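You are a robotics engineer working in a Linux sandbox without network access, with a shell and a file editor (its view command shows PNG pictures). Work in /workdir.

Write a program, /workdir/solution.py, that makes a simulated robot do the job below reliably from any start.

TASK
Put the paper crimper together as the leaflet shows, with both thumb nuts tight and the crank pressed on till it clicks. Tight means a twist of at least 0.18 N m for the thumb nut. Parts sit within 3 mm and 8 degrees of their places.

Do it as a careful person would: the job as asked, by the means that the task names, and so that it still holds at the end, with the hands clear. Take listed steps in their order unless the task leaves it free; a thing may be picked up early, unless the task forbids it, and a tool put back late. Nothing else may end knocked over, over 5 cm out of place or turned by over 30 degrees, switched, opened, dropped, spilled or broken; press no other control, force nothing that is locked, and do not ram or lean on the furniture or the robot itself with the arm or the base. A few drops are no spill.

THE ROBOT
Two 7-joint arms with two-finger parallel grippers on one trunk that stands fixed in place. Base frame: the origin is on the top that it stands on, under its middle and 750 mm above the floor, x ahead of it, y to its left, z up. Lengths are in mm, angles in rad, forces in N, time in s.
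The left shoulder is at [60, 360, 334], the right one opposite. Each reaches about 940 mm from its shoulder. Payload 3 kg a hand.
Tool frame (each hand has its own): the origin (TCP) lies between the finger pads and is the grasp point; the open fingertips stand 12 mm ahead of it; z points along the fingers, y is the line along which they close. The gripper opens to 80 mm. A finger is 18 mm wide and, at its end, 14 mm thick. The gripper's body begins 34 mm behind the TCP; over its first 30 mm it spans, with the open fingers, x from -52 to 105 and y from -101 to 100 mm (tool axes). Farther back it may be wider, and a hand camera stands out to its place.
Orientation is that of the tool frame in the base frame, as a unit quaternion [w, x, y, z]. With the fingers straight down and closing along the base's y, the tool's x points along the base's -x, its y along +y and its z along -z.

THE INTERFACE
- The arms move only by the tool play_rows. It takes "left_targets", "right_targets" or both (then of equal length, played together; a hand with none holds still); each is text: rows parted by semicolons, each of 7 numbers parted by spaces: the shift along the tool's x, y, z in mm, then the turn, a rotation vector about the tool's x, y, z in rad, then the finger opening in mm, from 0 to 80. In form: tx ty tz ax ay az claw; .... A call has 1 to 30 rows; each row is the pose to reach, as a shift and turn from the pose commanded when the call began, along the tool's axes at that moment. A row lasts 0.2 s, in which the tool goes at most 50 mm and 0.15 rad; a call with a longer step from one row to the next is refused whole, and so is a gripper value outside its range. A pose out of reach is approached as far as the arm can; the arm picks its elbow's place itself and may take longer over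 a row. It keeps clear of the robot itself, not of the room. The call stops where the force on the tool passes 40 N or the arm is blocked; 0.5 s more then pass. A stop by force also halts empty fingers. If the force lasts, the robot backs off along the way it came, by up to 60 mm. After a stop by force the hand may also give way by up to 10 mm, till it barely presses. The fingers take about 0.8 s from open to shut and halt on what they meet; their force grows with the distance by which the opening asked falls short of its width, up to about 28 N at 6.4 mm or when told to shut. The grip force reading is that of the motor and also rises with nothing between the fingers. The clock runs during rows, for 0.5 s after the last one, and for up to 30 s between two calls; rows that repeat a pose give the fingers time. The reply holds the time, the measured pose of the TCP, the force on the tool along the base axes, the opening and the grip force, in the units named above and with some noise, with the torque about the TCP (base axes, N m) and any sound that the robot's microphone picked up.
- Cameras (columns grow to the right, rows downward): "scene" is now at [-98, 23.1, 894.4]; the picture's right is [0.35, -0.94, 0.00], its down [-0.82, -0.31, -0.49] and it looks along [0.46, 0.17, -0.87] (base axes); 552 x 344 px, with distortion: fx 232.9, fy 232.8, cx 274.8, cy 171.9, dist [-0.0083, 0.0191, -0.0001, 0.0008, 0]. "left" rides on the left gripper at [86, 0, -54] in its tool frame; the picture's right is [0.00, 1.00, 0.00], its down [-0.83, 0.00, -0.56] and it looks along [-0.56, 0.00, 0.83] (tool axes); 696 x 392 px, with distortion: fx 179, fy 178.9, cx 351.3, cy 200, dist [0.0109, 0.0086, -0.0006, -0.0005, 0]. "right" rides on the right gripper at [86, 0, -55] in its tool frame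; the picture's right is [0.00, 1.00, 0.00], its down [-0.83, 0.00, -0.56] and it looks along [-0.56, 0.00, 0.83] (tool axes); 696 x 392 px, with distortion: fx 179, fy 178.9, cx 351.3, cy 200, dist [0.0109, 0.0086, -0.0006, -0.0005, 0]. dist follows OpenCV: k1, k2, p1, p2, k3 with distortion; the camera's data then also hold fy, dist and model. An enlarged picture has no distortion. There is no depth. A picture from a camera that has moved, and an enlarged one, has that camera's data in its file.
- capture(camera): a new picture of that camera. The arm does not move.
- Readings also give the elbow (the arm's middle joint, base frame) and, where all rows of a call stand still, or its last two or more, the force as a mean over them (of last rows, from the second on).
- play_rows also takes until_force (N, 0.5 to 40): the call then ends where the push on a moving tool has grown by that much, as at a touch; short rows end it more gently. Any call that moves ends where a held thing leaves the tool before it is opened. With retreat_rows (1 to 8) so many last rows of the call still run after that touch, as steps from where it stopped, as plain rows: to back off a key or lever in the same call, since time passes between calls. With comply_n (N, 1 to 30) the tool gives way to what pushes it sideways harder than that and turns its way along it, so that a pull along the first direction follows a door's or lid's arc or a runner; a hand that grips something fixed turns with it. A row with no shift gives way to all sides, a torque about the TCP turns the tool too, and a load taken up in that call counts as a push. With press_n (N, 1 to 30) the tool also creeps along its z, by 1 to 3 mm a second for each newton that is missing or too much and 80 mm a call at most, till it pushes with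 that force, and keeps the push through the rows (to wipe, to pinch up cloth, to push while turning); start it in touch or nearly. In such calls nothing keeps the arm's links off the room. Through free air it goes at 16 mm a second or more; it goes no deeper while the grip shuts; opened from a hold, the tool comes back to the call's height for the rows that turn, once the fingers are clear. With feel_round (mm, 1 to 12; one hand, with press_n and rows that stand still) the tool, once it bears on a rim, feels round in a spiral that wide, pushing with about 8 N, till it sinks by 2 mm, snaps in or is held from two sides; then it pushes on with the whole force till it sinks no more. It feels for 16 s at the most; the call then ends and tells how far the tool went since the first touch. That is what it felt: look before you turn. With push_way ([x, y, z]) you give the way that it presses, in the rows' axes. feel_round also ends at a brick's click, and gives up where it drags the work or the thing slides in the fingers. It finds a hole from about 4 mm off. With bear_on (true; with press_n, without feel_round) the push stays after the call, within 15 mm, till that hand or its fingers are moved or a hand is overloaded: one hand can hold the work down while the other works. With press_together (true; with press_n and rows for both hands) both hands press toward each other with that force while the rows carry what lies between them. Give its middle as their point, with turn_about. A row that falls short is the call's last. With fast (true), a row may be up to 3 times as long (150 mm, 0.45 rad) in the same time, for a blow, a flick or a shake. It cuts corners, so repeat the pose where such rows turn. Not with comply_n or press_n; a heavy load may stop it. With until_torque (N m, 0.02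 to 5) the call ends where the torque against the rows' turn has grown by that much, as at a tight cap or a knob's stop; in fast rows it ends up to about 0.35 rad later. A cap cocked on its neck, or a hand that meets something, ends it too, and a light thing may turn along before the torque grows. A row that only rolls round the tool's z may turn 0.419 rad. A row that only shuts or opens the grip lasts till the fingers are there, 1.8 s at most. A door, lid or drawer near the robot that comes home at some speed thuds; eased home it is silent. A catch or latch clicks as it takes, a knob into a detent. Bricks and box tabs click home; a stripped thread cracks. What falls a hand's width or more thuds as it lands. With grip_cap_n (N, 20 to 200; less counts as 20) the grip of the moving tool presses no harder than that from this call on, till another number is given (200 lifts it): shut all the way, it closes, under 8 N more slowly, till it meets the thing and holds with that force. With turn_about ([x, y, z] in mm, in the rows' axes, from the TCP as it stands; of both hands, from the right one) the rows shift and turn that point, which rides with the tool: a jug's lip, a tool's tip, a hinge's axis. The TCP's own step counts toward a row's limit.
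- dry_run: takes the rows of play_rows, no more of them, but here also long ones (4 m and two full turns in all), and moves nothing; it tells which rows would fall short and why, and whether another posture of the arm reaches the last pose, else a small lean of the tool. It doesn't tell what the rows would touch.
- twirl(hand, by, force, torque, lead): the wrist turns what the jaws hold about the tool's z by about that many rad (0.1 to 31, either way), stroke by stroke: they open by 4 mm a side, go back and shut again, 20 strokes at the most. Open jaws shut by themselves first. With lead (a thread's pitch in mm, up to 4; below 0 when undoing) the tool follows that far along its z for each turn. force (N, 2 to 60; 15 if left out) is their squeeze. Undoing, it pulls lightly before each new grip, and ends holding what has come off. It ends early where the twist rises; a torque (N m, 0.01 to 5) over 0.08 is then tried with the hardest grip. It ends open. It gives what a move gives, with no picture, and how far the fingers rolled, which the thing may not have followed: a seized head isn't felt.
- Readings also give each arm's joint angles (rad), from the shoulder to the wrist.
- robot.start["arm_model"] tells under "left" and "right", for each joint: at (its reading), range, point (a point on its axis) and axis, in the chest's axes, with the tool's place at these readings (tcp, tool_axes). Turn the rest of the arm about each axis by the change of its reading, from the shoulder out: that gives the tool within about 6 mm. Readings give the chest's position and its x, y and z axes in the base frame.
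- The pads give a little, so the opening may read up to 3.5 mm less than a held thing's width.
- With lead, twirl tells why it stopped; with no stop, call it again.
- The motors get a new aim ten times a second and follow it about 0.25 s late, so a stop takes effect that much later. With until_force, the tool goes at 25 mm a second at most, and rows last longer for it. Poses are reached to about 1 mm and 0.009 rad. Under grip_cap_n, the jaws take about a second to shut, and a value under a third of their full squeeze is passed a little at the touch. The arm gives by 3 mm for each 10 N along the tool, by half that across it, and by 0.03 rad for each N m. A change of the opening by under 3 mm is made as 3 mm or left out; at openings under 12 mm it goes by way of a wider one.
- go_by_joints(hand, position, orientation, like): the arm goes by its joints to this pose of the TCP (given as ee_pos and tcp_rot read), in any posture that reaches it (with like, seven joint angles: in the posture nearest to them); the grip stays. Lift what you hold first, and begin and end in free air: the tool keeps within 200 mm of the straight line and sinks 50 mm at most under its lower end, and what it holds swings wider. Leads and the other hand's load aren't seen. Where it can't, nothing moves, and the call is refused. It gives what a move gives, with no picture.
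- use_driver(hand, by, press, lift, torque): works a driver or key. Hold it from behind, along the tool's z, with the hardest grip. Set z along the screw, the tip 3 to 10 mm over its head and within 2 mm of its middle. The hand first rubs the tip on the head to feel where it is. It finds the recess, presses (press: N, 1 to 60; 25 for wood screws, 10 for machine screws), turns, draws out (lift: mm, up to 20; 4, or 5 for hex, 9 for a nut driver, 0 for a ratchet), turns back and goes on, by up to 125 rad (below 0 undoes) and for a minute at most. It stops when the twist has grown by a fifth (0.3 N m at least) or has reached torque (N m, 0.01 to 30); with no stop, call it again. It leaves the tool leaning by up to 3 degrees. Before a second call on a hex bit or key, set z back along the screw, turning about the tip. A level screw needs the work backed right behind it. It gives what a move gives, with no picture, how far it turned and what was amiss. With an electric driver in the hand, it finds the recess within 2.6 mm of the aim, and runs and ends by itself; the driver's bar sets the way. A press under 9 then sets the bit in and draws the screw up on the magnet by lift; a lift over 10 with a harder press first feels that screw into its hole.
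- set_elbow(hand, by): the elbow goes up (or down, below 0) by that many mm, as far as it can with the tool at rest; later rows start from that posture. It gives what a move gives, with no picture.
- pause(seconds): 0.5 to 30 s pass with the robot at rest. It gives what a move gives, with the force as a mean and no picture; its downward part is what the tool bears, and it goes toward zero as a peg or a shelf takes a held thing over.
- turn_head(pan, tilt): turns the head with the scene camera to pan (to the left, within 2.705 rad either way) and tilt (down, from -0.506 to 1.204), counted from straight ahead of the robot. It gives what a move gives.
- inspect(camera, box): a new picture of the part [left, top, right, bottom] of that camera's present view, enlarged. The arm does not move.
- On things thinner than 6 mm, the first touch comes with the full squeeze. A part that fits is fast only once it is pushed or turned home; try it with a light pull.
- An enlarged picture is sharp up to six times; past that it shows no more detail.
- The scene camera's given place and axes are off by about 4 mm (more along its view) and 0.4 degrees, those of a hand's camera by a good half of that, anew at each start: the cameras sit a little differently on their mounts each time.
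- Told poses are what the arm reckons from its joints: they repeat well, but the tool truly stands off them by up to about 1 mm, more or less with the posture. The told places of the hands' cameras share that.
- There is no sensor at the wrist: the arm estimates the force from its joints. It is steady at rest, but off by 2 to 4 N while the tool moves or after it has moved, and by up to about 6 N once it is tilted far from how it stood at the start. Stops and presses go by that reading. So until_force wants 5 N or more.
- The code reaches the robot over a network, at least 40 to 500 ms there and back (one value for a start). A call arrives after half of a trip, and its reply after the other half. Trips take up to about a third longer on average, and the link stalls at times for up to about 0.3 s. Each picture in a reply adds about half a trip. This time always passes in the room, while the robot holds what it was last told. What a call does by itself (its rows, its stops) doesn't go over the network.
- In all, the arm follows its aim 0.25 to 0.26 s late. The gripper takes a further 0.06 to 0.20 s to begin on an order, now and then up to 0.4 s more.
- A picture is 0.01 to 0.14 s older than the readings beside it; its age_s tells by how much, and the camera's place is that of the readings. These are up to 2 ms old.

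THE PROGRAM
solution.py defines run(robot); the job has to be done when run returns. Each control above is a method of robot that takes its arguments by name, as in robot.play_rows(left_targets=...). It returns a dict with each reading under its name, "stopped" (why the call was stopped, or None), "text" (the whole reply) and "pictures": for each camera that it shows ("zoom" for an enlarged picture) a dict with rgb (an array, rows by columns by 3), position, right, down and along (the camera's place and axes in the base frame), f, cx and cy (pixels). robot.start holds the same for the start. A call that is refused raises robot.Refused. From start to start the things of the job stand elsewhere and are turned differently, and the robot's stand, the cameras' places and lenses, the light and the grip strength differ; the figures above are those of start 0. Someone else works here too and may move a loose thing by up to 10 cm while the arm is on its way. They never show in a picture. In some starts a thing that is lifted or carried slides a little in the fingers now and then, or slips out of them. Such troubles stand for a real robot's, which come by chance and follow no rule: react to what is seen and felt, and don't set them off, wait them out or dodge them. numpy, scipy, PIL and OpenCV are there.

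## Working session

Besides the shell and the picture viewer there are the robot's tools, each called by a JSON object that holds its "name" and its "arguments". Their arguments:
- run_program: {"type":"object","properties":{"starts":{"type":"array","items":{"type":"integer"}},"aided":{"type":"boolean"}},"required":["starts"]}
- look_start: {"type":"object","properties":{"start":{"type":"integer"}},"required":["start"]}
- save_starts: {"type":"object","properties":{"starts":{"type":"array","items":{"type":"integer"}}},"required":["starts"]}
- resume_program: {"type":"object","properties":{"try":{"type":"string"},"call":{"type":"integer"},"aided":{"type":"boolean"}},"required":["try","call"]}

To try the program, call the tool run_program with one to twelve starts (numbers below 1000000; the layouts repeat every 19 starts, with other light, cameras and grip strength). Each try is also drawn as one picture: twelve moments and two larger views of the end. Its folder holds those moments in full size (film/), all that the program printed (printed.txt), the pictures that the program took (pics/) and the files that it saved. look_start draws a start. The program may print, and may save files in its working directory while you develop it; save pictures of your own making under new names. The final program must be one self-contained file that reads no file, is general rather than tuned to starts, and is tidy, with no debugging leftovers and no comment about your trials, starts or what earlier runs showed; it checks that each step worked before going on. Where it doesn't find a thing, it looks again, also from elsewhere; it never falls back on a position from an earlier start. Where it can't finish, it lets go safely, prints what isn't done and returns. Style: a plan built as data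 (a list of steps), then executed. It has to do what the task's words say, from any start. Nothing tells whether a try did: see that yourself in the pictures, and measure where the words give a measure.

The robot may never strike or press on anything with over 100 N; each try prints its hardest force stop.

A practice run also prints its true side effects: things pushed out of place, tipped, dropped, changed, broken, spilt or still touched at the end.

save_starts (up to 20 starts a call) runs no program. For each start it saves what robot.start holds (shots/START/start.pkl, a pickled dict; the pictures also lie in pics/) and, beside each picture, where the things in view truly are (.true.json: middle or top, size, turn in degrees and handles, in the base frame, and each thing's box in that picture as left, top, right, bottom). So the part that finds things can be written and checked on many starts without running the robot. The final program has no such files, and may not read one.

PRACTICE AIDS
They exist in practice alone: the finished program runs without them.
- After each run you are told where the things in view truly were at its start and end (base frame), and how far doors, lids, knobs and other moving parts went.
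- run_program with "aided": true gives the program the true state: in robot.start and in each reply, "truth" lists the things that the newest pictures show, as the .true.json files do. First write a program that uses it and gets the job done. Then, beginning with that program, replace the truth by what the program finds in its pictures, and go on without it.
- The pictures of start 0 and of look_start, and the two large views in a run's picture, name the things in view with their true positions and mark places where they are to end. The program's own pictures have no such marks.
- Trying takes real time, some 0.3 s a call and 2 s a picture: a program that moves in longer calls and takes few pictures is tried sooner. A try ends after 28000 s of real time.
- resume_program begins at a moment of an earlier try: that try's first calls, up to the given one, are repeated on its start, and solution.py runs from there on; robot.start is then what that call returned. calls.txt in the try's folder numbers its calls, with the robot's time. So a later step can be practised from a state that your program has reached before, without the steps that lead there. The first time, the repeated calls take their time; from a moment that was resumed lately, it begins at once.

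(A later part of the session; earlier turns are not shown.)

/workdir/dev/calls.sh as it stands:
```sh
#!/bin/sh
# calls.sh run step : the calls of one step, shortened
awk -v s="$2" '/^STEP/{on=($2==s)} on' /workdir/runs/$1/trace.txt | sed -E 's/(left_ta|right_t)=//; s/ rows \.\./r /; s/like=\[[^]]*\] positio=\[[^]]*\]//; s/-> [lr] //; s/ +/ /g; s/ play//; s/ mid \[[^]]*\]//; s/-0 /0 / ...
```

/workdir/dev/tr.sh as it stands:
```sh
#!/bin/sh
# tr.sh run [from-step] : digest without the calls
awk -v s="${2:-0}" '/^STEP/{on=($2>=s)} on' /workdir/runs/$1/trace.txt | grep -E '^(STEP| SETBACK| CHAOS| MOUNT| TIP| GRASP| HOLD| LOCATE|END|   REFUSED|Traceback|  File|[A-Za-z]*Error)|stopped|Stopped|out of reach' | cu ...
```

{"name": "run_program", "arguments": {"starts": [100,103,120,122], "aided": true}}

```text
start 100: the program ran to its end; ended at 1086 s after 683 calls; force stops 0; side effects: none; picture: runs/044_start100/film.png
truly, at the start (base frame, mm): crimper base middle [265.0, -10.0, 38.0], turned -90.0 degrees; idler roller middle [180.0, 236.0, 30.0], turned 5.0 degrees; drive roller middle [236.0, 173.0, 38.0], turned 2.0 degrees; spacer sleeve middle [218.0, -219.0, 26.0], turned 167.0 degrees; spacer sleeve middle [327.0, -136.0, 26.0], turned -105.0 degrees; bridge plate middle [302.0, 185.0, 22.0], turned -89.0 degrees; thumb nut middle [271.0, -236.0, 13.0], turned 161.0 degrees; thumb nut middle [180.0, -301.0, 13.0], turned 112.0 degrees; crank middle [164.0, -128.0, 11.0], turned 47.0 degrees; glue nozzle middle [480.0, -445.0, 169.0], turned to 120.0 degrees (shut 0.0, open 120.0); glue bottle collar middle [480.0, -445.0, 150.0], turned -128.0 degrees; glue bottle middle [480.0, -445.0, 78.0], turned -128.0 degrees; crimper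 leaflet middle [497.0, 6.0, 133.0], turned -93.0 degrees; narrow three-petal cone middle [600.0, -410.0, 27.0], its own corners [[574.0, -382.0, 2.0], [588.0, -448.0, 2.0], [625.0, -438.0, 2.0], [630.0, -383.0, 1.0]], 67% lying open; flattened three-petal cone middle [600.0, -310.0, 12.0], its own corners [[592.0, -289.0, 1.0], [565.0, -338.0, 0.0], [651.0, -354.0, 5.0], [597.0, -288.0, 3.0]], 64% lying open; wide three-petal cone middle [600.0, -510.0, 18.0], its own corners [[564.0, -476.0, 16.0], [572.0, -550.0, 9.0], [591.0, -549.0, 30.0], [625.0, -504.0, 3.0]], 52% lying open
truly, at the end (base frame, mm): crimper base middle [265.0, -11.0, 38.0], turned -90.0 degrees; idler roller middle [265.0, 10.0, 41.0], turned -102.0 degrees; drive roller middle [264.0, -32.0, 49.0], turned 91.0 degrees; bridge plate middle [265.0, -11.0, 59.0], turned -90.0 degrees; thumb nut middle [265.0, 53.0, 70.0], turned 98.0 degrees; thumb nut middle [265.0, -75.0, 70.0], turned 90.0 degrees; crank middle [268.0, -49.0, 90.0], turned -78.0 degrees; art brush middle [-60.0, -690.0, 5.0], turned -90.0 degrees
truly, parts that move: glue nozzle turns from 0 (shut) to 120 (open) degrees: 120 at the start, 120 to 120 on the way, 120 at the end; glue gun trigger slides from 0 (shut) to 12 (open) mm: -0 at the start, -0 to -0 on the way, -0 at the end
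second thumb nut on its post: the fingers did not close on the thumb nut
crank on the drive shaft: the fingers met something on their way
crank on the drive shaft: the fingers met something on their way
The paper crimper is put together.
end at 1085.6

start 103: the program ran to its end; ended at 1235 s after 643 calls; force stops 0; side effects: none; picture: runs/044_start103/film.png
truly, at the start (base frame, mm): crimper base middle [314.0, -6.0, 38.0], turned -85.0 degrees; idler roller middle [206.0, 295.0, 28.0], turned 94.0 degrees; drive roller middle [305.0, 140.0, 38.0], turned -172.0 degrees; spacer sleeve middle [271.0, -146.0, 26.0], turned -31.0 degrees; spacer sleeve middle [371.0, -266.0, 26.0], turned -105.0 degrees; bridge plate middle [360.0, 195.0, 22.0], turned -90.0 degrees; thumb nut middle [279.0, -302.0, 11.0], turned 8.0 degrees; thumb nut middle [347.0, -123.0, 13.0], turned -101.0 degrees; crank middle [321.0, -202.0, 15.0], turned -35.0 degrees; glue nozzle middle [530.0, -445.0, 169.0], turned to 120.0 degrees (shut 0.0, open 120.0); glue bottle collar middle [530.0, -445.0, 150.0], turned -128.0 degrees; crimper leaflet middle [534.0, 17.0, 133.0], turned -91.0 degrees; glue bottle middle [530.0, -445.0, 78.0], turned -128.0 degrees; fittings board middle [308.0, -205.0, 12.0], turned -87.0 degrees; narrow three-petal cone middle [650.0, -410.0, 27.0], its own corners [[624.0, -382.0, 2.0], [638.0, -448.0, 2.0], [675.0, -438.0, 2.0], [680.0, -383.0, 1.0]], 67% lying open; flattened three-petal cone middle [650.0, -310.0, 12.0], its own corners [[642.0, -289.0, 1.0], [615.0, -338.0, 0.0], [701.0, -354.0, 5.0], [647.0, -288.0, 3.0]], 64% lying open
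truly, at the end (base frame, mm): crimper base middle [313.0, -4.0, 38.0], turned -85.0 degrees; idler roller middle [311.0, 17.0, 41.0], turned 68.0 degrees; drive roller middle [314.0, -25.0, 49.0], turned 83.0 degrees; bridge plate middle [312.0, -5.0, 59.0], turned -85.0 degrees; thumb nut middle [318.0, -68.0, 70.0], turned 11.0 degrees; thumb nut middle [307.0, 59.0, 70.0], turned -125.0 degrees; crank middle [335.0, -185.0, 15.0], turned -3.0 degrees
truly, parts that move: glue nozzle turns from 0 (shut) to 120 (open) degrees: 120 at the start, 120 to 120 on the way, 120 at the end; thirty second key slides from 0 (shut) to 2 (open) mm: -0 at the start, -0 to -0 on the way, -0 at the end; sixty second key slides from 0 (shut) to 2 (open) mm: -0 at the start, -0 to -0 on the way, -0 at the end
crank on the drive shaft: the crank is no longer in the hand
crank on the drive shaft: the fingers met something on their way
crank on the drive shaft: the fingers met something on their way
crank on the drive shaft: the fingers met something on their way
crank on the drive shaft: the fingers met something on their way
crank on the drive shaft: the fingers met something on their way
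crank on the drive shaft: the fingers met something on their way
crank on the drive shaft: the fingers met something on their way
Not done: crank on the drive shaft; crank pressed till it clicks; crank turned as in the leaflet; hands clear
end at 1235.1

start 120: the program ran to its end; ended at 727 s after 553 calls; force stops 0; side effects: none; picture: runs/044_start120/film.png
truly, at the start (base frame, mm): crimper base middle [264.0, 91.0, 38.0], turned -84.0 degrees; idler roller middle [237.0, 371.0, 30.0], turned -48.0 degrees; drive roller middle [239.0, 275.0, 38.0], turned -22.0 degrees; spacer sleeve middle [255.0, -30.0, 26.0], turned -95.0 degrees; spacer sleeve middle [315.0, -32.0, 26.0], turned -72.0 degrees; bridge plate middle [310.0, 295.0, 22.0], turned -90.0 degrees; thumb nut middle [274.0, -81.0, 13.0], turned -54.0 degrees; thumb nut middle [329.0, -165.0, 13.0], turned 23.0 degrees; crank middle [259.0, -168.0, 15.0], turned 42.0 degrees; glue nozzle middle [480.0, -345.0, 169.0], turned to 120.0 degrees (shut 0.0, open 120.0); flattened three-petal cone middle [600.0, -210.0, 12.0], its own corners [[592.0, -189.0, 1.0], [565.0, -238.0, 0.0], [651.0, -254.0, 5.0], [597.0, -188.0, 3.0]], 64% lying open; glue bottle collar middle [480.0, -345.0, 150.0], turned -128.0 degrees; crimper leaflet middle [489.0, 166.0, 133.0], turned -90.0 degrees; wide two-petal cone middle [710.0, -230.0, 11.0], its own corners [[680.0, -223.0, 23.0], [700.0, -257.0, 1.0], [711.0, -264.0, 15.0], [728.0, -215.0, 4.0]], 48% lying open; narrow three-petal cone middle [600.0, -310.0, 27.0], its own corners [[574.0, -282.0, 2.0], [588.0, -348.0, 2.0], [625.0, -338.0, 2.0], [630.0, -283.0, 1.0]], 67% lying open; glue bottle middle [480.0, -345.0, 78.0],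 turned -128.0 degrees
truly, at the end (base frame, mm): crimper base middle [265.0, 90.0, 38.0], turned -84.0 degrees; idler roller middle [263.0, 111.0, 41.0], turned 178.0 degrees; drive roller middle [267.0, 69.0, 49.0], turned -21.0 degrees; spacer sleeve middle [271.0, 27.0, 35.0], turned -61.0 degrees; bridge plate middle [265.0, 90.0, 59.0], turned -84.0 degrees; thumb nut middle [259.0, 154.0, 70.0], turned -64.0 degrees; thumb nut middle [272.0, 26.0, 70.0], turned -34.0 degrees; crank middle [273.0, 53.0, 90.0], turned -72.0 degrees; art brush middle [-60.0, -590.0, 5.0], turned -90.0 degrees
truly, parts that move: glue nozzle turns from 0 (shut) to 120 (open) degrees: 120 at the start, 120 to 120 on the way, 120 at the end
The paper crimper is put together.
end at 727.3

start 122: the program ran to its end; ended at 868 s after 533 calls; force stops 0; side effects: none; picture: runs/044_start122/film.png
truly, at the start (base frame, mm): crimper base middle [314.0, -6.0, 38.0], turned -85.0 degrees; idler roller middle [206.0, 295.0, 28.0], turned 94.0 degrees; drive roller middle [305.0, 140.0, 38.0], turned -172.0 degrees; spacer sleeve middle [271.0, -146.0, 26.0], turned -31.0 degrees; spacer sleeve middle [371.0, -266.0, 26.0], turned -105.0 degrees; bridge plate middle [360.0, 195.0, 22.0], turned -90.0 degrees; thumb nut middle [279.0, -302.0, 11.0], turned 8.0 degrees; thumb nut middle [347.0, -123.0, 13.0], turned -101.0 degrees; crank middle [321.0, -202.0, 15.0], turned -35.0 degrees; glue nozzle middle [530.0, -445.0, 169.0], turned to 120.0 degrees (shut 0.0, open 120.0); glue bottle collar middle [530.0, -445.0, 150.0], turned -128.0 degrees; crimper leaflet middle [534.0, 17.0, 133.0], turned -91.0 degrees; glue bottle middle [530.0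, -445.0, 78.0], turned -128.0 degrees; fittings board middle [308.0, -205.0, 12.0], turned -87.0 degrees; narrow three-petal cone middle [650.0, -410.0, 27.0], its own corners [[624.0, -382.0, 2.0], [638.0, -448.0, 2.0], [675.0, -438.0, 2.0], [680.0, -383.0, 1.0]], 67% lying open; flattened three-petal cone middle [650.0, -310.0, 12.0], its own corners [[642.0, -289.0, 1.0], [615.0, -338.0, 0.0], [701.0, -354.0, 5.0], [647.0, -288.0, 3.0]], 64% lying open
truly, at the end (base frame, mm): crimper base middle [314.0, -7.0, 38.0], turned -90.0 degrees; idler roller middle [314.0, 15.0, 41.0], turned 40.0 degrees; drive roller middle [314.0, -28.0, 49.0], turned 158.0 degrees; bridge plate middle [314.0, -6.0, 59.0], turned -90.0 degrees; thumb nut middle [314.0, -71.0, 70.0], turned 5.0 degrees; thumb nut middle [314.0, 57.0, 70.0], turned -101.0 degrees; crank middle [318.0, -44.0, 90.0], turned -77.0 degrees
truly, parts that move: glue nozzle turns from 0 (shut) to 120 (open) degrees: 120 at the start, 120 to 120 on the way, 120 at the end; thirty second key slides from 0 (shut) to 2 (open) mm: -0 at the start, -0 to -0 on the way, -0 at the end; sixty second key slides from 0 (shut) to 2 (open) mm: -0 at the start, -0 to -0 on the way, -0 at the end
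second sleeve on its post: the sleeve is no longer in the hand
The paper crimper is put together.
end at 867.6
```

```bash
cd /workdir; sh dev/tr.sh 044_start103 12 260 | head -70; sh dev/calls.sh 044_start103 12 220 | sed -n 1,90p
```

```text
STEP 12 crank on the drive shaft call 428 t 813.6
 GRASP crank ('left', 'grip', [26], 'w', 16, 'cant', 0, 'cost 2.7', 'direct', True, '[ 325.13 -227.91   23.48]', '[ 0.28  0.43 -0.86]') 1.7s
 LOCATE o049_crank True [ 319.55 -172.32   14.38] lean 90.0 yaw -34.4 moved [-0.47  0.4  -0.19] sup 0.69 mid [ 320.1 -201.7   14. ] TRUE [321.0, -202.0, 15.0] yaw -35.0 tilt 90  0.1s
 GRASP crank ('left', 'grip', [26], 'w', 16, 'cant', 0, 'cost 2.5', 'direct', True, '[ 324.75 -227.42   23.6 ]', '[ 0.27  0.42 -0.87]') 1.6s
   443 t842 play left_ta=3 rows ..37.23 -1.63 -64.53 0 0 0 0 -> l [324.5, -226.9, 116.9] F [1.7, -0.5, -1.3] Tz 0.05 w 0.0 ['stopped in row 3 (left hand): the held thing left the tool; the commanded pose is now the measured one']
 SETBACK the crank is no longer in the hand
 GRASP crank ('right', 'grip', [25], 'w', 18, 'cant', 0, 'cost 5.7', 'direct', True, '[ 315.02 -194.49   24.38]', '[ 0.01 -0.6  -0.8 ]') 1.1s
 LOCATE o051_crank True [ 314.32 -203.62   16.11] lean 94.7 yaw -3.1 moved [-0.6   1.01 -0.95] sup 0.69 mid [ 332.7 -180.7   14.5] TRUE [335.0, -180.0, 15.0] yaw -3.0 tilt 90  0.5s
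 GRASP crank ('right', 'grip', [25], 'w', 18, 'cant', 0, 'cost 4.3', 'direct', True, '[ 314.67 -193.81   23.83]', '[-0.01 -0.57 -0.82]') 1.6s
   470 t894 play right_t=13 rows ..0 0 55 -0 -0 -0 25 until_f=10 -> r [315.6, -185.8, 35.4] F [-1.5, 0.8, 1.2] Tz 0.18 w 25.2 ["stopped in row 12 (right hand): the force on the tool changed by as much as was asked; the commanded pose now lies on the row's line
 SETBACK the fingers met something on their way
 GRASP crank ('right', 'grip', [25], 'w', 18, 'cant', 0, 'cost 5.3', 'direct', True, '[ 315.29 -195.77   24.35]', '[ 0.01 -0.6  -0.8 ]') 1.6s
 LOCATE o053_crank True [ 314.62 -205.05   15.64] lean 94.8 yaw -3.0 moved [-0.56  0.84 -1.38] sup 0.65 mid [ 333.  -182.1   14.2] TRUE [335.0, -182.0, 15.0] yaw -3.0 tilt 90  0.5s
 GRASP crank ('right', 'grip', [25], 'w', 18, 'cant', 0, 'cost 4.4', 'direct', True, '[ 314.88 -195.22   23.92]', '[-0.   -0.57 -0.82]') 1.9s
   497 t947 play right_t=13 rows ..-0 -0 55 -0 0 0 25 until_f=10 -> r [315.3, -187.7, 35.2] F [-0.7, 0.6, 1.1] Tz 0.03 w 24.7 ["stopped in row 12 (right hand): the force on the tool changed by as much as was asked; the commanded pose now lies on the row's line
 SETBACK the fingers met something on their way
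 GRASP crank ('right', 'grip', [25], 'w', 18, 'cant', 0, 'cost 5.1', 'direct', True, '[ 315.1  -196.31   24.39]', '[ 0.01 -0.6  -0.8 ]') 1.7s
 LOCATE o055_crank True [ 314.49 -205.63   15.8 ] lean 94.9 yaw -3.0 moved [-0.48  0.8  -1.28] sup 0.64 mid [ 332.9 -182.7   14.3] TRUE [335.0, -182.0, 15.0] yaw -3.0 tilt 90  0.6s
 GRASP crank ('right', 'grip', [25], 'w', 18, 'cant', 0, 'cost 4.3', 'direct', True, '[ 314.76 -195.79   23.89]', '[-0.   -0.57 -0.82]') 2.0s
   524 t1000 play right_t=13 rows ..0 0.07 55 -0 0 -0 25 until_f=10 -> r [315.5, -188.6, 35.4] F [-1.0, 0.9, 1.4] Tz 0.18 w 25.2 ["stopped in row 12 (right hand): the force on the tool changed by as much as was asked; the commanded pose now lies on the row's l
 SETBACK the fingers met something on their way
 GRASP crank ('right', 'grip', [25], 'w', 18, 'cant', 0, 'cost 5.1', 'direct', True, '[ 315.11 -196.88   24.51]', '[ 0.  -0.6 -0.8]') 2.1s
 LOCATE o057_crank True [ 314.52 -206.43   15.87] lean 94.9 yaw -2.9 moved [-0.37  0.57 -1.35] sup 0.64 mid [ 332.9 -183.5   14.3] TRUE [335.0, -183.0, 15.0] yaw -3.0 tilt 90  0.6s
 GRASP crank ('right', 'grip', [25], 'w', 18, 'cant', 0, 'cost 4.3', 'direct', True, '[ 314.8  -196.59   23.8 ]', '[-0.01 -0.57 -0.82]') 2.2s
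   551 t1052 play right_t=13 rows ..0 0 55 0 0 -0 25 until_f=10 -> r [315.3, -188.6, 35.5] F [-1.0, 0.4, 1.7] Tz 0.05 w 25.0 ["stopped in row 12 (right hand): the force on the tool changed by as much as was asked; the commanded pose now lies on the row's line,
 SETBACK the fingers met something on their way
 GRASP crank ('right', 'grip', [25], 'w', 18, 'cant', 0, 'cost 4.9', 'direct', True, '[ 315.15 -197.5    24.4 ]', '[ 0.01 -0.6  -0.8 ]') 1.7s
 LOCATE o059_crank True [ 314.51 -206.85   15.84] lean 94.4 yaw -3.0 moved [-0.52  0.77 -1.25] sup 0.67 mid [ 332.9 -183.9   14.4] TRUE [335.0, -183.0, 15.0] yaw -3.0 tilt 90  0.5s
 GRASP crank ('right', 'grip', [25], 'w', 18, 'cant', 0, 'cost 4.2', 'direct', True, '[ 314.84 -197.09   23.67]', '[-0.01 -0.56 -0.83]') 1.9s
   578 t1106 play right_t=13 rows ..-0 0 55 -0 -0 -0 25 until_f=10 -> r [315.7, -189.1, 35.4] F [-1.3, 0.1, 0.9] Tz 0.12 w 24.7 ["stopped in row 11 (right hand): the force on the tool changed by as much as was asked; the commanded pose now lies on the row's li
 SETBACK the fingers met something on their way
 GRASP crank ('right', 'grip', [25], 'w', 18, 'cant', 0, 'cost 5.0', 'direct', True, '[ 315.12 -197.63   24.47]', '[ 0.  -0.6 -0.8]') 1.5s
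 LOCATE o061_crank True [ 314.36 -207.01   16.13] lean 94.5 yaw -3.3 moved [-0.55  0.76 -1.06] sup 0.68 mid [ 332.8 -184.1   14.6] TRUE [335.0, -184.0, 15.0] yaw -3.0 tilt 90  0.5s
 GRASP crank ('right', 'grip', [25], 'w', 18, 'cant', 0, 'cost 4.2', 'direct', True, '[ 314.78 -197.23   23.89]', '[-0.02 -0.57 -0.82]') 1.9s
   609 t1170 play right_t=13 rows ..-0 -0 55 0 0 -0 25 until_f=10 -> r [315.5, -188.8, 35.2] F [-1.0, 0.3, 2.0] Tz 0.12 w 25.4 ["stopped in row 12 (right hand): the force on the tool changed by as much as was asked; the commanded pose now lies on the row's lin
 SETBACK the fingers met something on their way
 GRASP crank ('right', 'grip', [25], 'w', 18, 'cant', 0, 'cost 4.8', 'direct', True, '[ 314.67 -198.05   24.48]', '[-0.  -0.6 -0.8]') 1.9s
 LOCATE o063_crank True [ 313.93 -207.39   15.65] lean 95.0 yaw -3.3 moved [-0.47  0.77 -1.5 ] sup 0.64 mid [ 332.4 -184.6   14.2] TRUE [335.0, -184.0, 15.0] yaw -3.0 tilt 90  0.5s
 GRASP crank ('right', 'grip', [25], 'w', 18, 'cant', 0, 'cost 4.3', 'direct', True, '[ 314.23 -197.53   23.97]', '[-0.   -0.57 -0.82]') 2.0s
   636 t1223 play right_t=13 rows ..0 0 55 -0 -0 -0 25 until_f=10 -> r [314.4, -190.1, 35.2] F [-1.3, 0.4, 2.5] Tz 0.06 w 25.2 ["stopped in row 12 (right hand): the force on the tool changed by as much as was asked; the commanded pose now lies on the row's lin
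 SETBACK the fingers met something on their way
END 641 1235.1
STEP 12 crank on the drive shaft call 428 t 813.6
 GRASP crank ('left', 'grip', [26], 'w', 16, 'cant', 0, 'cost 2.7', 'direct', True, '[ 325.13 -227.91 23.48]', '[ 0.28 0.43 -0.86]') 1.7s
 429 t818 2r 0 0 0 0 0 0 70 [318.9, -68.1, 112.7] F [0.5, -1.4, 0.1] Tz 0.2 w 70.3 
 430 t820 go_b [320.6, -202.6, 112.3] F [-0.1, 0.8, -1.4] Tz 0.05 w 70.3 
 431 t822 3r 0 0 0 0 0 1.22 70 [320.5, -202.1, 112.5] F [0.4, -1.0, -0.3] Tz 0.16 w 70.3 
 433 t824 3r 0 0 0 0 0 -1.22 70 [320.7, -202.0, 112.0] F [-0.2, -0.5, -0.3] Tz 0.04 w 70.3 
 LOCATE o049_crank True [ 319.55 -172.32 14.38] lean 90.0 yaw -34.4 moved [-0.47 0.4 -0.19] sup 0.69 TRUE [321.0, -202.0, 15.0] yaw -35.0 tilt 90 0.1s
 GRASP crank ('left', 'grip', [26], 'w', 16, 'cant', 0, 'cost 2.5', 'direct', True, '[ 324.75 -227.42 23.6 ]', '[ 0.27 0.42 -0.87]') 1.6s
 435 t828 2r 0 0 0 0 0 0 23 [320.6, -202.2, 112.1] F [-0.1, -0.6, 0.3] Tz 0.05 w 22.8 
 436 t831 go_b [299.8, -267.4, 104.3] F [0.6, 0.3, -1.5] Tz 0.0 w 22.8 
 STILL True crank [0.3 1.08 0.01] across 1.1 sup 0.71
 438 dry_run 
 439 t834 1r 0 0 40 0 0 0 23 [309.9, -251.0, 70.6] F [1.0, 0.1, -1.1] Tz -0.04 w 22.8 
 440 t838 13r 0 0 55.35 0 0 0 23 until_f=10 [325.4, -226.8, 21.7] F [0.5, -1.5, -0.2] Tz 0.13 w 22.8 
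 441 t839 2r 0 0 0 0 0 0 0 [325.2, -226.9, 21.7] F [0.6, -1.5, -0.2] Tz 0.13 w 14.6 
 442 t841 3r 9.99 -0.44 -17.32 0 0 0 0 [325.4, -227.2, 41.8] F [1.6, 0.3, -1.8] Tz 0.2 w 14.6 
 443 t842 3r 37.23 -1.63 -64.53 0 0 0 0 [324.5, -226.9, 116.9] F [1.7, -0.5, -1.3] Tz 0.05 w 0.0 ['stopped in row 3 (left hand): the held thing left the tool; the commanded pose is now the measured one']
 SETBACK the crank is no longer in the hand
 444 t844 3r 0 0 -25 0 0 0 0 [317.3, -237.5, 138.7] F [1.5, 0.0, -2.9] Tz 0.14 w 0.0 
 445 t847 go_b [448.7, 97.3, 390.0] F [-0.5, -0.3, -1.3] Tz -0.06 w 0.0 
 446 t849 go_b [299.8, 330.2, 418.1] F [-0.6, -1.2, 0.2] Tz 0.12 w 0.0 
 447 t852 go_b [290.6, 651.2, 418.5] F [0.2, -0.7, 0.4] Tz 0.1 w 0.0 
 448 t855 go_b [-276.1, 584.6, 368.5] F [-0.5, -0.9, -0.4] Tz 0.08 w 0.0 
 449 t857 turn pan=0.0 tilt=1.15 [-275.7, 584.9, 368.5] F [-0.6, -0.7, -0.4] Tz 0.07 w 0.0 
 450 capture 
 STOCK o050_survey missing []
 base [311.07 -4.98 -0.64] lean 0.2 yaw -85.0 TRUE [313.0, -4.0, 38.0] yaw -85.0 tilt 0
 leaflet [437.88 17.76 1.88] lean 63.0 yaw -90.9 
 fittings board [ 305.69 -204.45 -0.01] lean 0.1 yaw -87.0 
 roller board [312.95 193.54 0.03] lean 0.1 yaw -89.9 
 crank [ 314.92 -204.62 17.06] lean 97.1 yaw -2.7 TRUE [335.0, -180.0, 15.0] yaw -3.0 tilt 90
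 idler roller [309.18 16.22 16.05] lean 0.2 yaw 42.7 TRUE [311.0, 17.0, 41.0] yaw 68.0 tilt 0
 drive roller [312.88 -26.22 16.02] lean 0.2 yaw 5.9 TRUE [314.0, -25.0, 49.0] yaw 83.0 tilt 0
 sleeve [305.38 59.75 15.32] lean 0.2 yaw -69.9 TRUE [307.0, 60.0, 35.0] yaw -92.0 tilt 0
 sleeve [316.68 -69.75 14.88] lean 0.2 yaw -70.0 TRUE [318.0, -68.0, 35.0] yaw -46.0 tilt 0
 bridge [310.93 -5.05 54.35] lean 0.2 yaw 94.9 TRUE [312.0, -5.0, 59.0] yaw -85.0 tilt 0
 thumb nut [305.26 59.69 61.84] lean 0.2 yaw 4.3 TRUE [307.0, 59.0, 70.0] yaw -125.0 tilt 0
 thumb nut [316.56 -69.82 61.64] lean 0.2 yaw 135.3 TRUE [318.0, -68.0, 70.0] yaw 11.0 tilt 0
 GRASP crank ('right', 'grip', [25], 'w', 18, 'cant', 0, 'cost 5.7', 'direct', True, '[ 315.02 -194.49 24.38]', '[ 0.01 -0.6 -0.8 ]') 1.1s
 457 t871 go_b [365.9, -569.6, 419.6] F [-0.6, -0.2, -0.8] Tz -0.02 w 36.5 
 458 t872 2r 0 0 0 0 0 0 70 [365.8, -569.6, 419.5] F [-0.7, -0.1, -0.7] Tz -0.01 w 70.6 
 459 t874 go_b [299.9, -330.1, 417.5] F [0.3, -0.2, -0.1] Tz -0.02 w 70.6 
 460 t877 go_b [362.8, -164.9, 108.2] F [-1.1, 0.3, 0.5] Tz -0.02 w 70.6 
 461 t879 3r 0 0 0 0 0 1.22 70 [363.0, -165.2, 108.3] F [-0.6, -0.9, 0.6] Tz 0.06 w 70.6 
 463 t881 3r 0 0 0 0 0 -1.22 70 [363.0, -165.2, 108.2] F [0.3, -0.3, -1.2] Tz 0.09 w 70.6 
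 LOCATE o051_crank True [ 314.32 -203.62 16.11] lean 94.7 yaw -3.1 moved [-0.6 1.01 -0.95] sup 0.69 TRUE [335.0, -180.0, 15.0] yaw -3.0 tilt 90 0.5s
 GRASP crank ('right', 'grip', [25], 'w', 18, 'cant', 0, 'cost 4.3', 'direct', True, '[ 314.67 -193.81 23.83]', '[-0.01 -0.57 -0.82]') 1.6s
 465 t886 2r 0 0 0 0 0 0 25 [363.0, -165.2, 108.2] F [0.2, 0.3, -1.0] Tz 0.09 w 25.2 
 466 t888 go_b [316.1, -139.9, 101.6] F [-0.1, -0.7, -1.4] Tz 0.14 w 25.2 
 STILL True crank [ 0.38 -1.34 0.01] across 1.4 sup 0.72
 468 dry_run 
 469 t890 1r 0 0 40 0 0 0 25 [315.5, -162.6, 68.9] F [-0.6, 0.5, -0.2] Tz 0.09 w 25.2 
 470 t894 13r 0 0 55 0 0 0 25 until_f=10 [315.6, -185.8, 35.4] F [-1.5, 0.8, 1.2] Tz 0.18 w 25.2 ["stopped in row 12 (right hand): the force on the tool changed by as much as was asked; the commanded pose now lies on the
 SETBACK the fingers met something on their way
 471 t895 3r 0 0 -25 0 0 0 25 [315.4, -171.5, 56.4] F [-1.2, -0.8, -0.8] Tz 0.09 w 25.2 
 472 t897 3r 34.25 -1.42 -49.45 0 0 0 25 [315.4, -171.5, 116.3] F [-0.8, 0.4, -1.8] Tz -0.1 w 25.2 
 473 t900 go_b [300.2, -330.7, 414.6] F [-0.1, 0.1, -1.3] Tz 0.0 w 25.2 
 474 t903 go_b [290.1, -650.1, 419.5] F [-0.5, 1.0, -0.2] Tz 0.04 w 25.2 
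 475 t907 go_b [-275.1, -585.3, 368.7] F [1.5, 1.0, 0.4] Tz -0.05 w 25.2 
 476 t909 turn pan=0.0 tilt=1.15 [-275.1, -585.2, 368.7] F [1.5, 1.0, 0.4] Tz -0.05 w 25.2 
 477 capture 
 STOCK o052_survey missing []
 base [311.05 -4.97 -0.64] lean 0.2 yaw -85.0 TRUE [313.0, -4.0, 38.0] yaw -85.0 tilt 0
 leaflet [437.87 17.77 1.87] lean 63.0 yaw -90.9 
 fittings board [ 305.69 -204.47 -0.01] lean 0.1 yaw -86.9 
 roller board [312.94 193.56 0.03] lean 0.1 yaw -89.9 
 crank [ 315.18 -205.88 17.03] lean 96.9 yaw -2.6 TRUE [335.0, -182.0, 15.0] yaw -3.0 tilt 90
 idler roller [309.16 16.22 16.05] lean 0.2 yaw 42.7 TRUE [311.0, 17.0, 41.0] yaw 68.0 tilt 0
 drive roller [312.86 -26.21 16.01] lean 0.2 yaw 5.9 TRUE [314.0, -25.0, 49.0] yaw 83.0 tilt 0
 sleeve [305.36 59.76 15.33] lean 0.2 yaw -69.9 TRUE [307.0, 60.0, 35.0] yaw -92.0 tilt 0
 sleeve [316.67 -69.75 14.88] lean 0.2 yaw -70.0 TRUE [318.0, -68.0, 35.0] yaw -46.0 tilt 0
 bridge [310.92 -5.05 54.35] lean 0.2 yaw 94.9 TRUE [312.0, -5.0, 59.0] yaw -85.0 tilt 0
 thumb nut [305.24 59.69 61.85] lean 0.2 yaw 4.3 TRUE [307.0, 59.0, 70.0] yaw -125.0 tilt 0
 thumb nut [316.55 -69.82 61.64] lean 0.2 yaw 135.3 TRUE [318.0, -68.0, 70.0] yaw 11.0 tilt 0
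 GRASP crank ('right', 'grip', [25], 'w', 18, 'cant', 0, 'cost 5.3', 'direct', True, '[ 315.29 -195.77 24.35]', '[ 0.01 -0.6 -0.8 ]') 1.6s
 484 t923 go_b [366.1, -569.5, 419.5] F [-0.2, 0.0, 0.0] Tz -0.05 w 25.2 
 485 t925 2r 0 0 0 0 0 0 70 [365.8, -569.7, 419.5] F [-0.2, -0.2, 0.0] Tz -0.03 w 69.6 
 486 t927 go_b [300.0, -329.7, 418.5] F [-0.9, -0.4, -1.0] Tz 0.08 w 69.6 
 487 t930 go_b [363.4, -165.7, 108.2] F [-0.2, -0.8, 0.3] Tz 0.05 w 69.6 
 488 t932 3r 0 0 0 0 0 1.22 70 [363.4, -165.9, 108.3] F [0.1, -0.4, 0.3] Tz 0.09 w 69.6 
 490 t934 3r 0 0 0 0 0 -1.22 70 [363.7, -166.1, 108.2] F [-1.0, 0.1, 0.3] Tz 0.01 w 69.6 
 LOCATE o053_crank True [ 314.62 -205.05 15.64] lean 94.8 yaw -3.0 moved [-0.56 0.84 -1.38] sup 0.65 TRUE [335.0, -182.0, 15.0] yaw -3.0 tilt 90 0.5s
 GRASP crank ('right', 'grip', [25], 'w', 18, 'cant', 0, 'cost 4.4', 'direct', True, '[ 314.88 -195.22 23.92]', '[-0. -0.57 -0.82]') 1.9s
 492 t939 2r 0 0 0 0 0 0 25 [363.5, -165.9, 108.2] F [-0.9, 0.1, -0.4] Tz 0.05 w 24.7 
 493 t941 go_b [315.3, -141.1, 101.2] F [-1.3, -1.0, -1.1] Tz 0.05 w 24.7 
 STILL True crank [ 0.43 -0.99 0.01] across 1.1 sup 0.69
 495 dry_run 
 496 t944 1r 0 0 40 0 0 0 25 [315.2, -163.8, 69.1] F [-1.3, -0.6, 0.3] Tz 0.18 w 24.7 
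 497 t947 13r 0 0 55 0 0 0 25 until_f=10 [315.3, -187.7, 35.2] F [-0.7, 0.6, 1.1] Tz 0.03 w 24.7 ["stopped in row 12 (right hand): the force on the tool changed by as much as was asked; the commanded pose now lies on the
 SETBACK the fingers met something on their way
```

```bash
cd /workdir; sh dev/tr.sh 044_start100 10 260 | head -70
```

```text
STEP 10 second thumb nut on its post call 330 t 529.5
 GRASP thumb nut None 0.1s
 LOCATE o043_thumb_nut True [ 178.83 -302.3     4.95] lean 0.0 yaw -0.0 moved [-2.31 -0.4  -4.76] sup 0.75 mid [ 178.8 -302.3   12. ] TRUE [180.0, -301.0, 13.0] yaw 112.0 tilt 0  0.4s
 GRASP thumb nut ('left', 'grip', [4], 'w', 27, 'cant', 0, 'cost 1.7', 'direct', True, '[ 182.23 -301.39   23.  ]', '[-0.45 -0.12 -0.88]') 0.5s
 SETBACK the fingers did not close on the thumb nut
 GRASP thumb nut ('left', 'grip', [0], 'w', 27, 'cant', 0, 'cost 0.9', 'direct', True, '[ 237.1  -228.16   25.14]', '[ 0.34 -0.24 -0.91]') 0.4s
 LOCATE o045_thumb_nut True [ 241.76 -232.53    4.83] lean 2.1 yaw 0.5 moved [-1.04 -0.3  -4.82] sup 0.69 mid [ 241.5 -232.5   11.9] TRUE [241.0, -232.0, 13.0] yaw 109.0 tilt 0  0.4s
 GRASP thumb nut ('left', 'grip', [0], 'w', 27, 'cant', 0, 'cost 0.0', 'direct', True, '[ 241.12 -232.54   21.82]', '[ 0.04  0.   -1.  ]') 0.4s
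 LOCATE o046_base True [265.23 -10.88   0.14] lean 0.0 yaw -90.1 moved [1.06 0.6  0.14] sup 0.72 mid [265.2 -10.9  37.9] TRUE [265.0, -11.0, 38.0] yaw -90.0 tilt 0  0.2s
 HOLD o047_held shift [-1.11  0.36 -1.72] turn [ 0.02 -1.91  0.01] sup 0.84 [263.56 -77.11 101.44] lean 1.7 yaw -178.9 mid [263.8 -77.1 108.5] TRUE [264.0, -76.0, 109.0] yaw 124.0 tilt 2
 TIP [0.15 0.41]
 LOCATE o048_base True [265.33 -10.61  -0.01] lean 0.0 yaw -89.9 moved [ 0.1   0.27 -0.01] sup 0.72 mid [265.3 -10.6  37.8] TRUE [265.0, -11.0, 38.0] yaw -90.0 tilt 0  0.2s
 LOCATE o049_thumb_nut True [265.35 -75.15  69.85] lean 2.6 yaw 21.2 moved [-0.11  0.46 -0.84] sup 0.69 mid [265.1 -75.3  76.9] TRUE [265.0, -75.0, 77.0] yaw 112.0 tilt 0 onbase [64.54 -0.11 69.86] lean 2.6 yaw 111.1 0.1s
STEP 11 second thumb nut tight call 395 t 633.5
 LOCATE o050_base True [264.85 -10.61   0.08] lean 0.0 yaw -90.2 moved [-0.48 -0.    0.08] sup 0.76 mid [264.9 -10.6  37.9] TRUE [265.0, -11.0, 38.0] yaw -90.0 tilt 0  0.2s
 LOCATE o051_thumb_nut True [265.35 -75.32  69.82] lean 0.0 yaw 20.9 moved [ 0.73  0.29 -0.12] sup 0.62 mid [265.4 -75.3  76.9] TRUE [265.0, -75.0, 77.0] yaw 112.0 tilt 0 onbase [64.71  0.73 69.73] lean 0.0 yaw 111.1 0.1s
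   418 t680 play left_ta=10 rows ..0 0 0.76 0 0 3.8 0 until_t=0.25 -> l [265.7, -75.3, 82.3] F [2.1, -0.6, -1.9] Tz 0.04 w 25.3 ['stopped in row 3 (left hand): the torque grew by the amount asked; the commanded pose is now the measured one']
   423 t687 play left_ta=10 rows ..0 0 0.76 0 0 3.8 0 until_t=0.25 -> l [265.6, -75.1, 82.8] F [2.0, -0.6, -0.4] Tz -0.05 w 27.1 ['stopped in row 5 (left hand): the torque grew by the amount asked; the commanded pose is now the measured one']
   442 t711 play left_ta=10 rows ..0 0 0.76 0 0 3.8 0 until_t=0.25 -> l [265.3, -75.2, 82.1] F [-0.1, -0.8, -1.6] Tz 0.31 w 25.3 ['stopped in row 4 (left hand): the torque grew by the amount asked; the commanded pose is now the measured one']
   455 t734 play left_ta=10 rows ..0 0 0.76 0 0 3.8 0 until_t=0.25 -> l [265.6, -75.5, 80.8] F [1.0, -0.2, 0.2] Tz 0.09 w 25.3 ['stopped in row 4 (left hand): the torque grew by the amount asked; the commanded pose is now the measured one']
   459 t742 play left_ta=10 rows ..0 0 0.76 0 0 3.8 0 until_t=0.25 -> l [265.2, -75.4, 80.6] F [0.4, -0.7, -2.4] Tz 0.24 w 27.0 ['stopped in row 9 (left hand): the torque grew by the amount asked; the commanded pose is now the measured one']
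   479 t767 play left_ta=10 rows ..0 0 0.76 0 0 3.8 0 until_t=0.25 -> l [265.1, -75.9, 79.5] F [1.2, -1.1, -2.8] Tz 0.14 w 25.3 ['stopped in row 5 (left hand): the torque grew by the amount asked; the commanded pose is now the measured one']
   499 t793 play left_ta=10 rows ..0 0 0.76 0 0 3.8 0 until_t=0.25 -> l [265.4, -75.6, 79.3] F [0.1, 0.0, -0.7] Tz 0.19 w 25.3 ['stopped in row 10 (left hand): the torque grew by the amount asked; the commanded pose is now the measured one']
   519 t817 play left_ta=10 rows ..0 0 0 0 0 3.8 0 until_t=0.25 -> l [265.2, -75.7, 78.6] F [3.0, -2.7, -2.8] Tz -0.14 w 25.5 ['stopped in row 6 (left hand): the torque grew by the amount asked; the commanded pose is now the measured one']
 LOCATE o052_base True [264.57 -11.1    0.07] lean 0.0 yaw -90.8 moved [-0.29 -0.49  0.07] sup 0.74 mid [264.6 -11.1  37.9] TRUE [265.0, -11.0, 38.0] yaw -90.0 tilt 0  0.2s
 LOCATE o053_thumb_nut True [264.7  -75.5   62.27] lean 2.0 yaw 121.9 moved [ 0.99  0.59 -0.3 ] sup 0.68 mid [264.8 -75.7  69.3] TRUE [265.0, -75.0, 70.0] yaw 90.0 tilt 0 onbase [64.4   0.98 62.2 ] lean 2.0 yaw -147.3 0.1s
STEP 12 crank on the drive shaft call 537 t 835.9
 GRASP crank ('left', 'grip', [31], 'w', 18, 'cant', 0, 'cost 7.4', 'direct', False, '[ 141.25 -128.84   19.25]', '[-0.13 -0.13 -0.98]') 0.3s
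 LOCATE o054_crank True [ 134.33 -126.23    8.56] lean 76.8 yaw 47.3 moved [-0.7  -0.7   2.33] sup 0.67 mid [ 163.5 -128.9   11.1] TRUE [164.0, -128.0, 11.0] yaw 47.0 tilt 76  0.5s
 GRASP crank ('left', 'grip', [9], 'w', 18, 'cant', 0, 'cost 4.6', 'direct', True, '[ 140.68 -129.67   20.35]', '[-0.26  0.01 -0.96]') 1.7s
   549 t857 play left_ta=13 rows ..0 -0 55 -0 0 0 25 until_f=10 -> l [145.0, -129.4, 32.4] F [0.2, -0.5, -0.7] Tz -0.03 w 25.3 ["stopped in row 12 (left hand): the force on the tool changed by as much as was asked; the commanded pose now lies on the row's line
 SETBACK the fingers met something on their way
 GRASP crank ('right', 'grip', [39], 'w', 26, 'cant', 0, 'cost 7.6', 'direct', False, '[ 146.68 -128.33   24.04]', '[-0.23 -0.58 -0.78]') 0.3s
 LOCATE o056_crank True [ 133.72 -126.58    8.8 ] lean 77.1 yaw 47.4 moved [-1.21 -1.01  2.51] sup 0.67 mid [ 162.9 -129.3   11.2] TRUE [163.0, -128.0, 11.0] yaw 47.0 tilt 76  0.5s
 GRASP crank ('left', 'grip', [9], 'w', 18, 'cant', 0, 'cost 4.9', 'direct', True, '[ 140.11 -130.05   20.37]', '[-0.27  0.01 -0.96]') 2.0s
 LOCATE o057_crank True [ 134.4  -126.06    8.99] lean 77.8 yaw 47.5 moved [0.68 0.52 0.18] sup 0.67 mid [ 163.6 -128.8   11.3] TRUE [163.0, -128.0, 11.0] yaw 47.0 tilt 76  0.1s
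 GRASP crank ('left', 'grip', [9], 'w', 18, 'cant', 0, 'cost 4.6', 'direct', True, '[ 140.8  -129.7    20.17]', '[-0.27  0.03 -0.96]') 1.9s
   587 t928 play left_ta=13 rows ..-0 0 55.06 -0 -0 0 25 until_f=10 -> l [144.5, -130.6, 32.5] F [-0.2, -1.7, -0.3] Tz -0.09 w 25.2 ["stopped in row 12 (left hand): the force on the tool changed by as much as was asked; the commanded pose now lies on the row's
 SETBACK the fingers met something on their way
 GRASP crank ('right', 'grip', [39], 'w', 26, 'cant', 0, 'cost 7.7', 'direct', False, '[ 146.67 -128.4    24.07]', '[-0.22 -0.58 -0.79]') 0.4s
 LOCATE o059_crank True [ 133.98 -126.57    9.19] lean 77.6 yaw 47.5 moved [-0.99 -0.95  3.07] sup 0.69 mid [ 163.2 -129.3   11.6] TRUE [163.0, -128.0, 11.0] yaw 47.0 tilt 76  0.6s
 GRASP crank ('left', 'grip', [9], 'w', 18, 'cant', 0, 'cost 4.8', 'direct', True, '[ 140.36 -130.2    20.15]', '[-0.27  0.03 -0.96]') 2.1s
 LOCATE o060_crank True [ 134.1  -125.91    8.02] lean 77.1 yaw 47.6 moved [ 0.12  0.66 -1.17] sup 0.65 mid [ 163.3 -128.5   10.4] TRUE [163.0, -128.0, 11.0] yaw 47.0 tilt 76  0.1s
 GRASP crank ('left', 'grip', [9], 'w', 18, 'cant', 0, 'cost 4.5', 'direct', True, '[ 140.51 -129.35   20.38]', '[-0.27  0.01 -0.96]') 2.0s
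 LOCATE o061_base True [264.7  -10.12   0.22] lean 0.0 yaw -90.2 moved [-0.06  1.52  0.22] sup 0.70 mid [264.7 -10.1  38. ] TRUE [265.0, -11.0, 38.0] yaw -90.0 tilt 0  0.2s
 HOLD o062_held shift [ 1.41 -0.28 -2.33] turn [-0.06  2.23  1.65] sup 0.75 [264.56 -33.92 101.91] lean 2.3 yaw 179.5 mid [247.8 -34.7 126.1] TRUE [248.0, -35.0, 124.0] yaw -180.0 tilt 1
 TIP [0. 0.]
 LOCATE o063_base True [264.7  -10.05   0.09] lean 0.0 yaw -90.1 moved [-0.    0.07  0.09] sup 0.70 mid [264.7 -10.   37.9] TRUE [265.0, -11.0, 38.0] yaw -90.0 tilt 0  0.2s
 LOCATE o064_crank True [264.31 -31.52  66.78] lean 0.0 yaw -167.2 moved [-0.36 -0.17  1.39] sup 0.62 mid [247.6 -35.3  90.7] TRUE [248.0, -36.0, 91.0] yaw -167.0 tilt 0 onbase [21.47 -0.36 66.69] lean 0.0 yaw -77.1 2.6s
STEP 13 crank pressed till it clicks call 646 t 1025.2
 LOCATE o065_base True [264.85 -11.46  -0.18] lean 0.0 yaw -90.3 moved [ 0.15 -1.41 -0.18] sup 0.71 mid [264.8 -11.5  37.6] TRUE [265.0, -11.0, 38.0] yaw -90.0 tilt 0  0.3s
 LOCATE o066_crank True [264.59 -32.76  66.25] lean 0.0 yaw -166.8 moved [-0.17 -0.   -0.25] sup 0.61 mid [247.9 -36.7  90.2] TRUE [248.0, -36.0, 91.0] yaw -167.0 tilt 0 onbase [21.3  -0.17 66.43] lean 0.0 yaw -76.5 0.1s
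   656 t1045 play left_ta=24 rows ..-0 0 19.13 -0 -0 -0 0 until_f=33 -> l [265.3, -33.4, 104.0] F [1.2, -1.4, -0.6] Tz -0.02 w 0.0 ['heard: snap', "stopped in row 23 (left hand): the force on the tool changed by as much as was asked; the commanded pose now lie
 LOCATE o067_base True [264.84 -11.49  -0.26] lean 0.0 yaw -90.2 moved [-0.01 -0.03 -0.26] sup 0.70 mid [264.8 -11.5  37.5] TRUE [265.0, -11.0, 38.0] yaw -90.0 tilt 0  0.2s
 LOCATE o068_crank True [264.59 -32.81  64.94] lean 0.0 yaw -166.7 moved [-0.16 -0.02 -1.23] sup 0.63 mid [247.9 -36.7  88.9] TRUE [248.0, -36.0, 90.0] yaw -167.0 tilt 0 onbase [21.33 -0.16 65.2 ] lean 0.0 yaw -76.5 0.1s
STEP 14 crank turned as in the leaflet call 661 t 1049.8
 LOCATE o069_base True [265.1  -11.44  -0.16] lean 0.0 yaw -90.3 moved [ 0.26  0.05 -0.16] sup 0.72 mid [265.1 -11.4  37.6] TRUE [265.0, -11.0, 38.0] yaw -90.0 tilt 0  0.3s
 LOCATE o070_crank True [264.94 -32.7   65.46] lean 0.0 yaw -167.0 moved [-0.06  0.04  0.42] sup 0.54 mid [248.3 -36.5  89.4] TRUE [248.0, -36.0, 90.0] yaw -167.0 tilt 0 onbase [21.26 -0.06 65.62] lean 0.0 yaw -76.7 0.4s
 LOCATE o071_base True [265.01 -11.19  -0.04] lean 0.0 yaw -90.3 moved [-0.09  0.25 -0.04] sup 0.61 mid [265.  -11.2  37.8] TRUE [265.0, -11.0, 38.0] yaw -90.0 tilt 0  0.3s
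 LOCATE o072_crank True [264.47 -32.66  65.24] lean 0.0 yaw -77.9 moved [-0.45 -0.17 -0.33] sup 0.50 mid [268.1 -49.4  89.2] TRUE [268.0, -49.0, 90.0] yaw -78.0 tilt 0 onbase [21.48 -0.45 65.29] lean 0.0 yaw 12.4 0.4s
STEP 15 hands clear call 679 t 1074.1
END 683 1085.6
```

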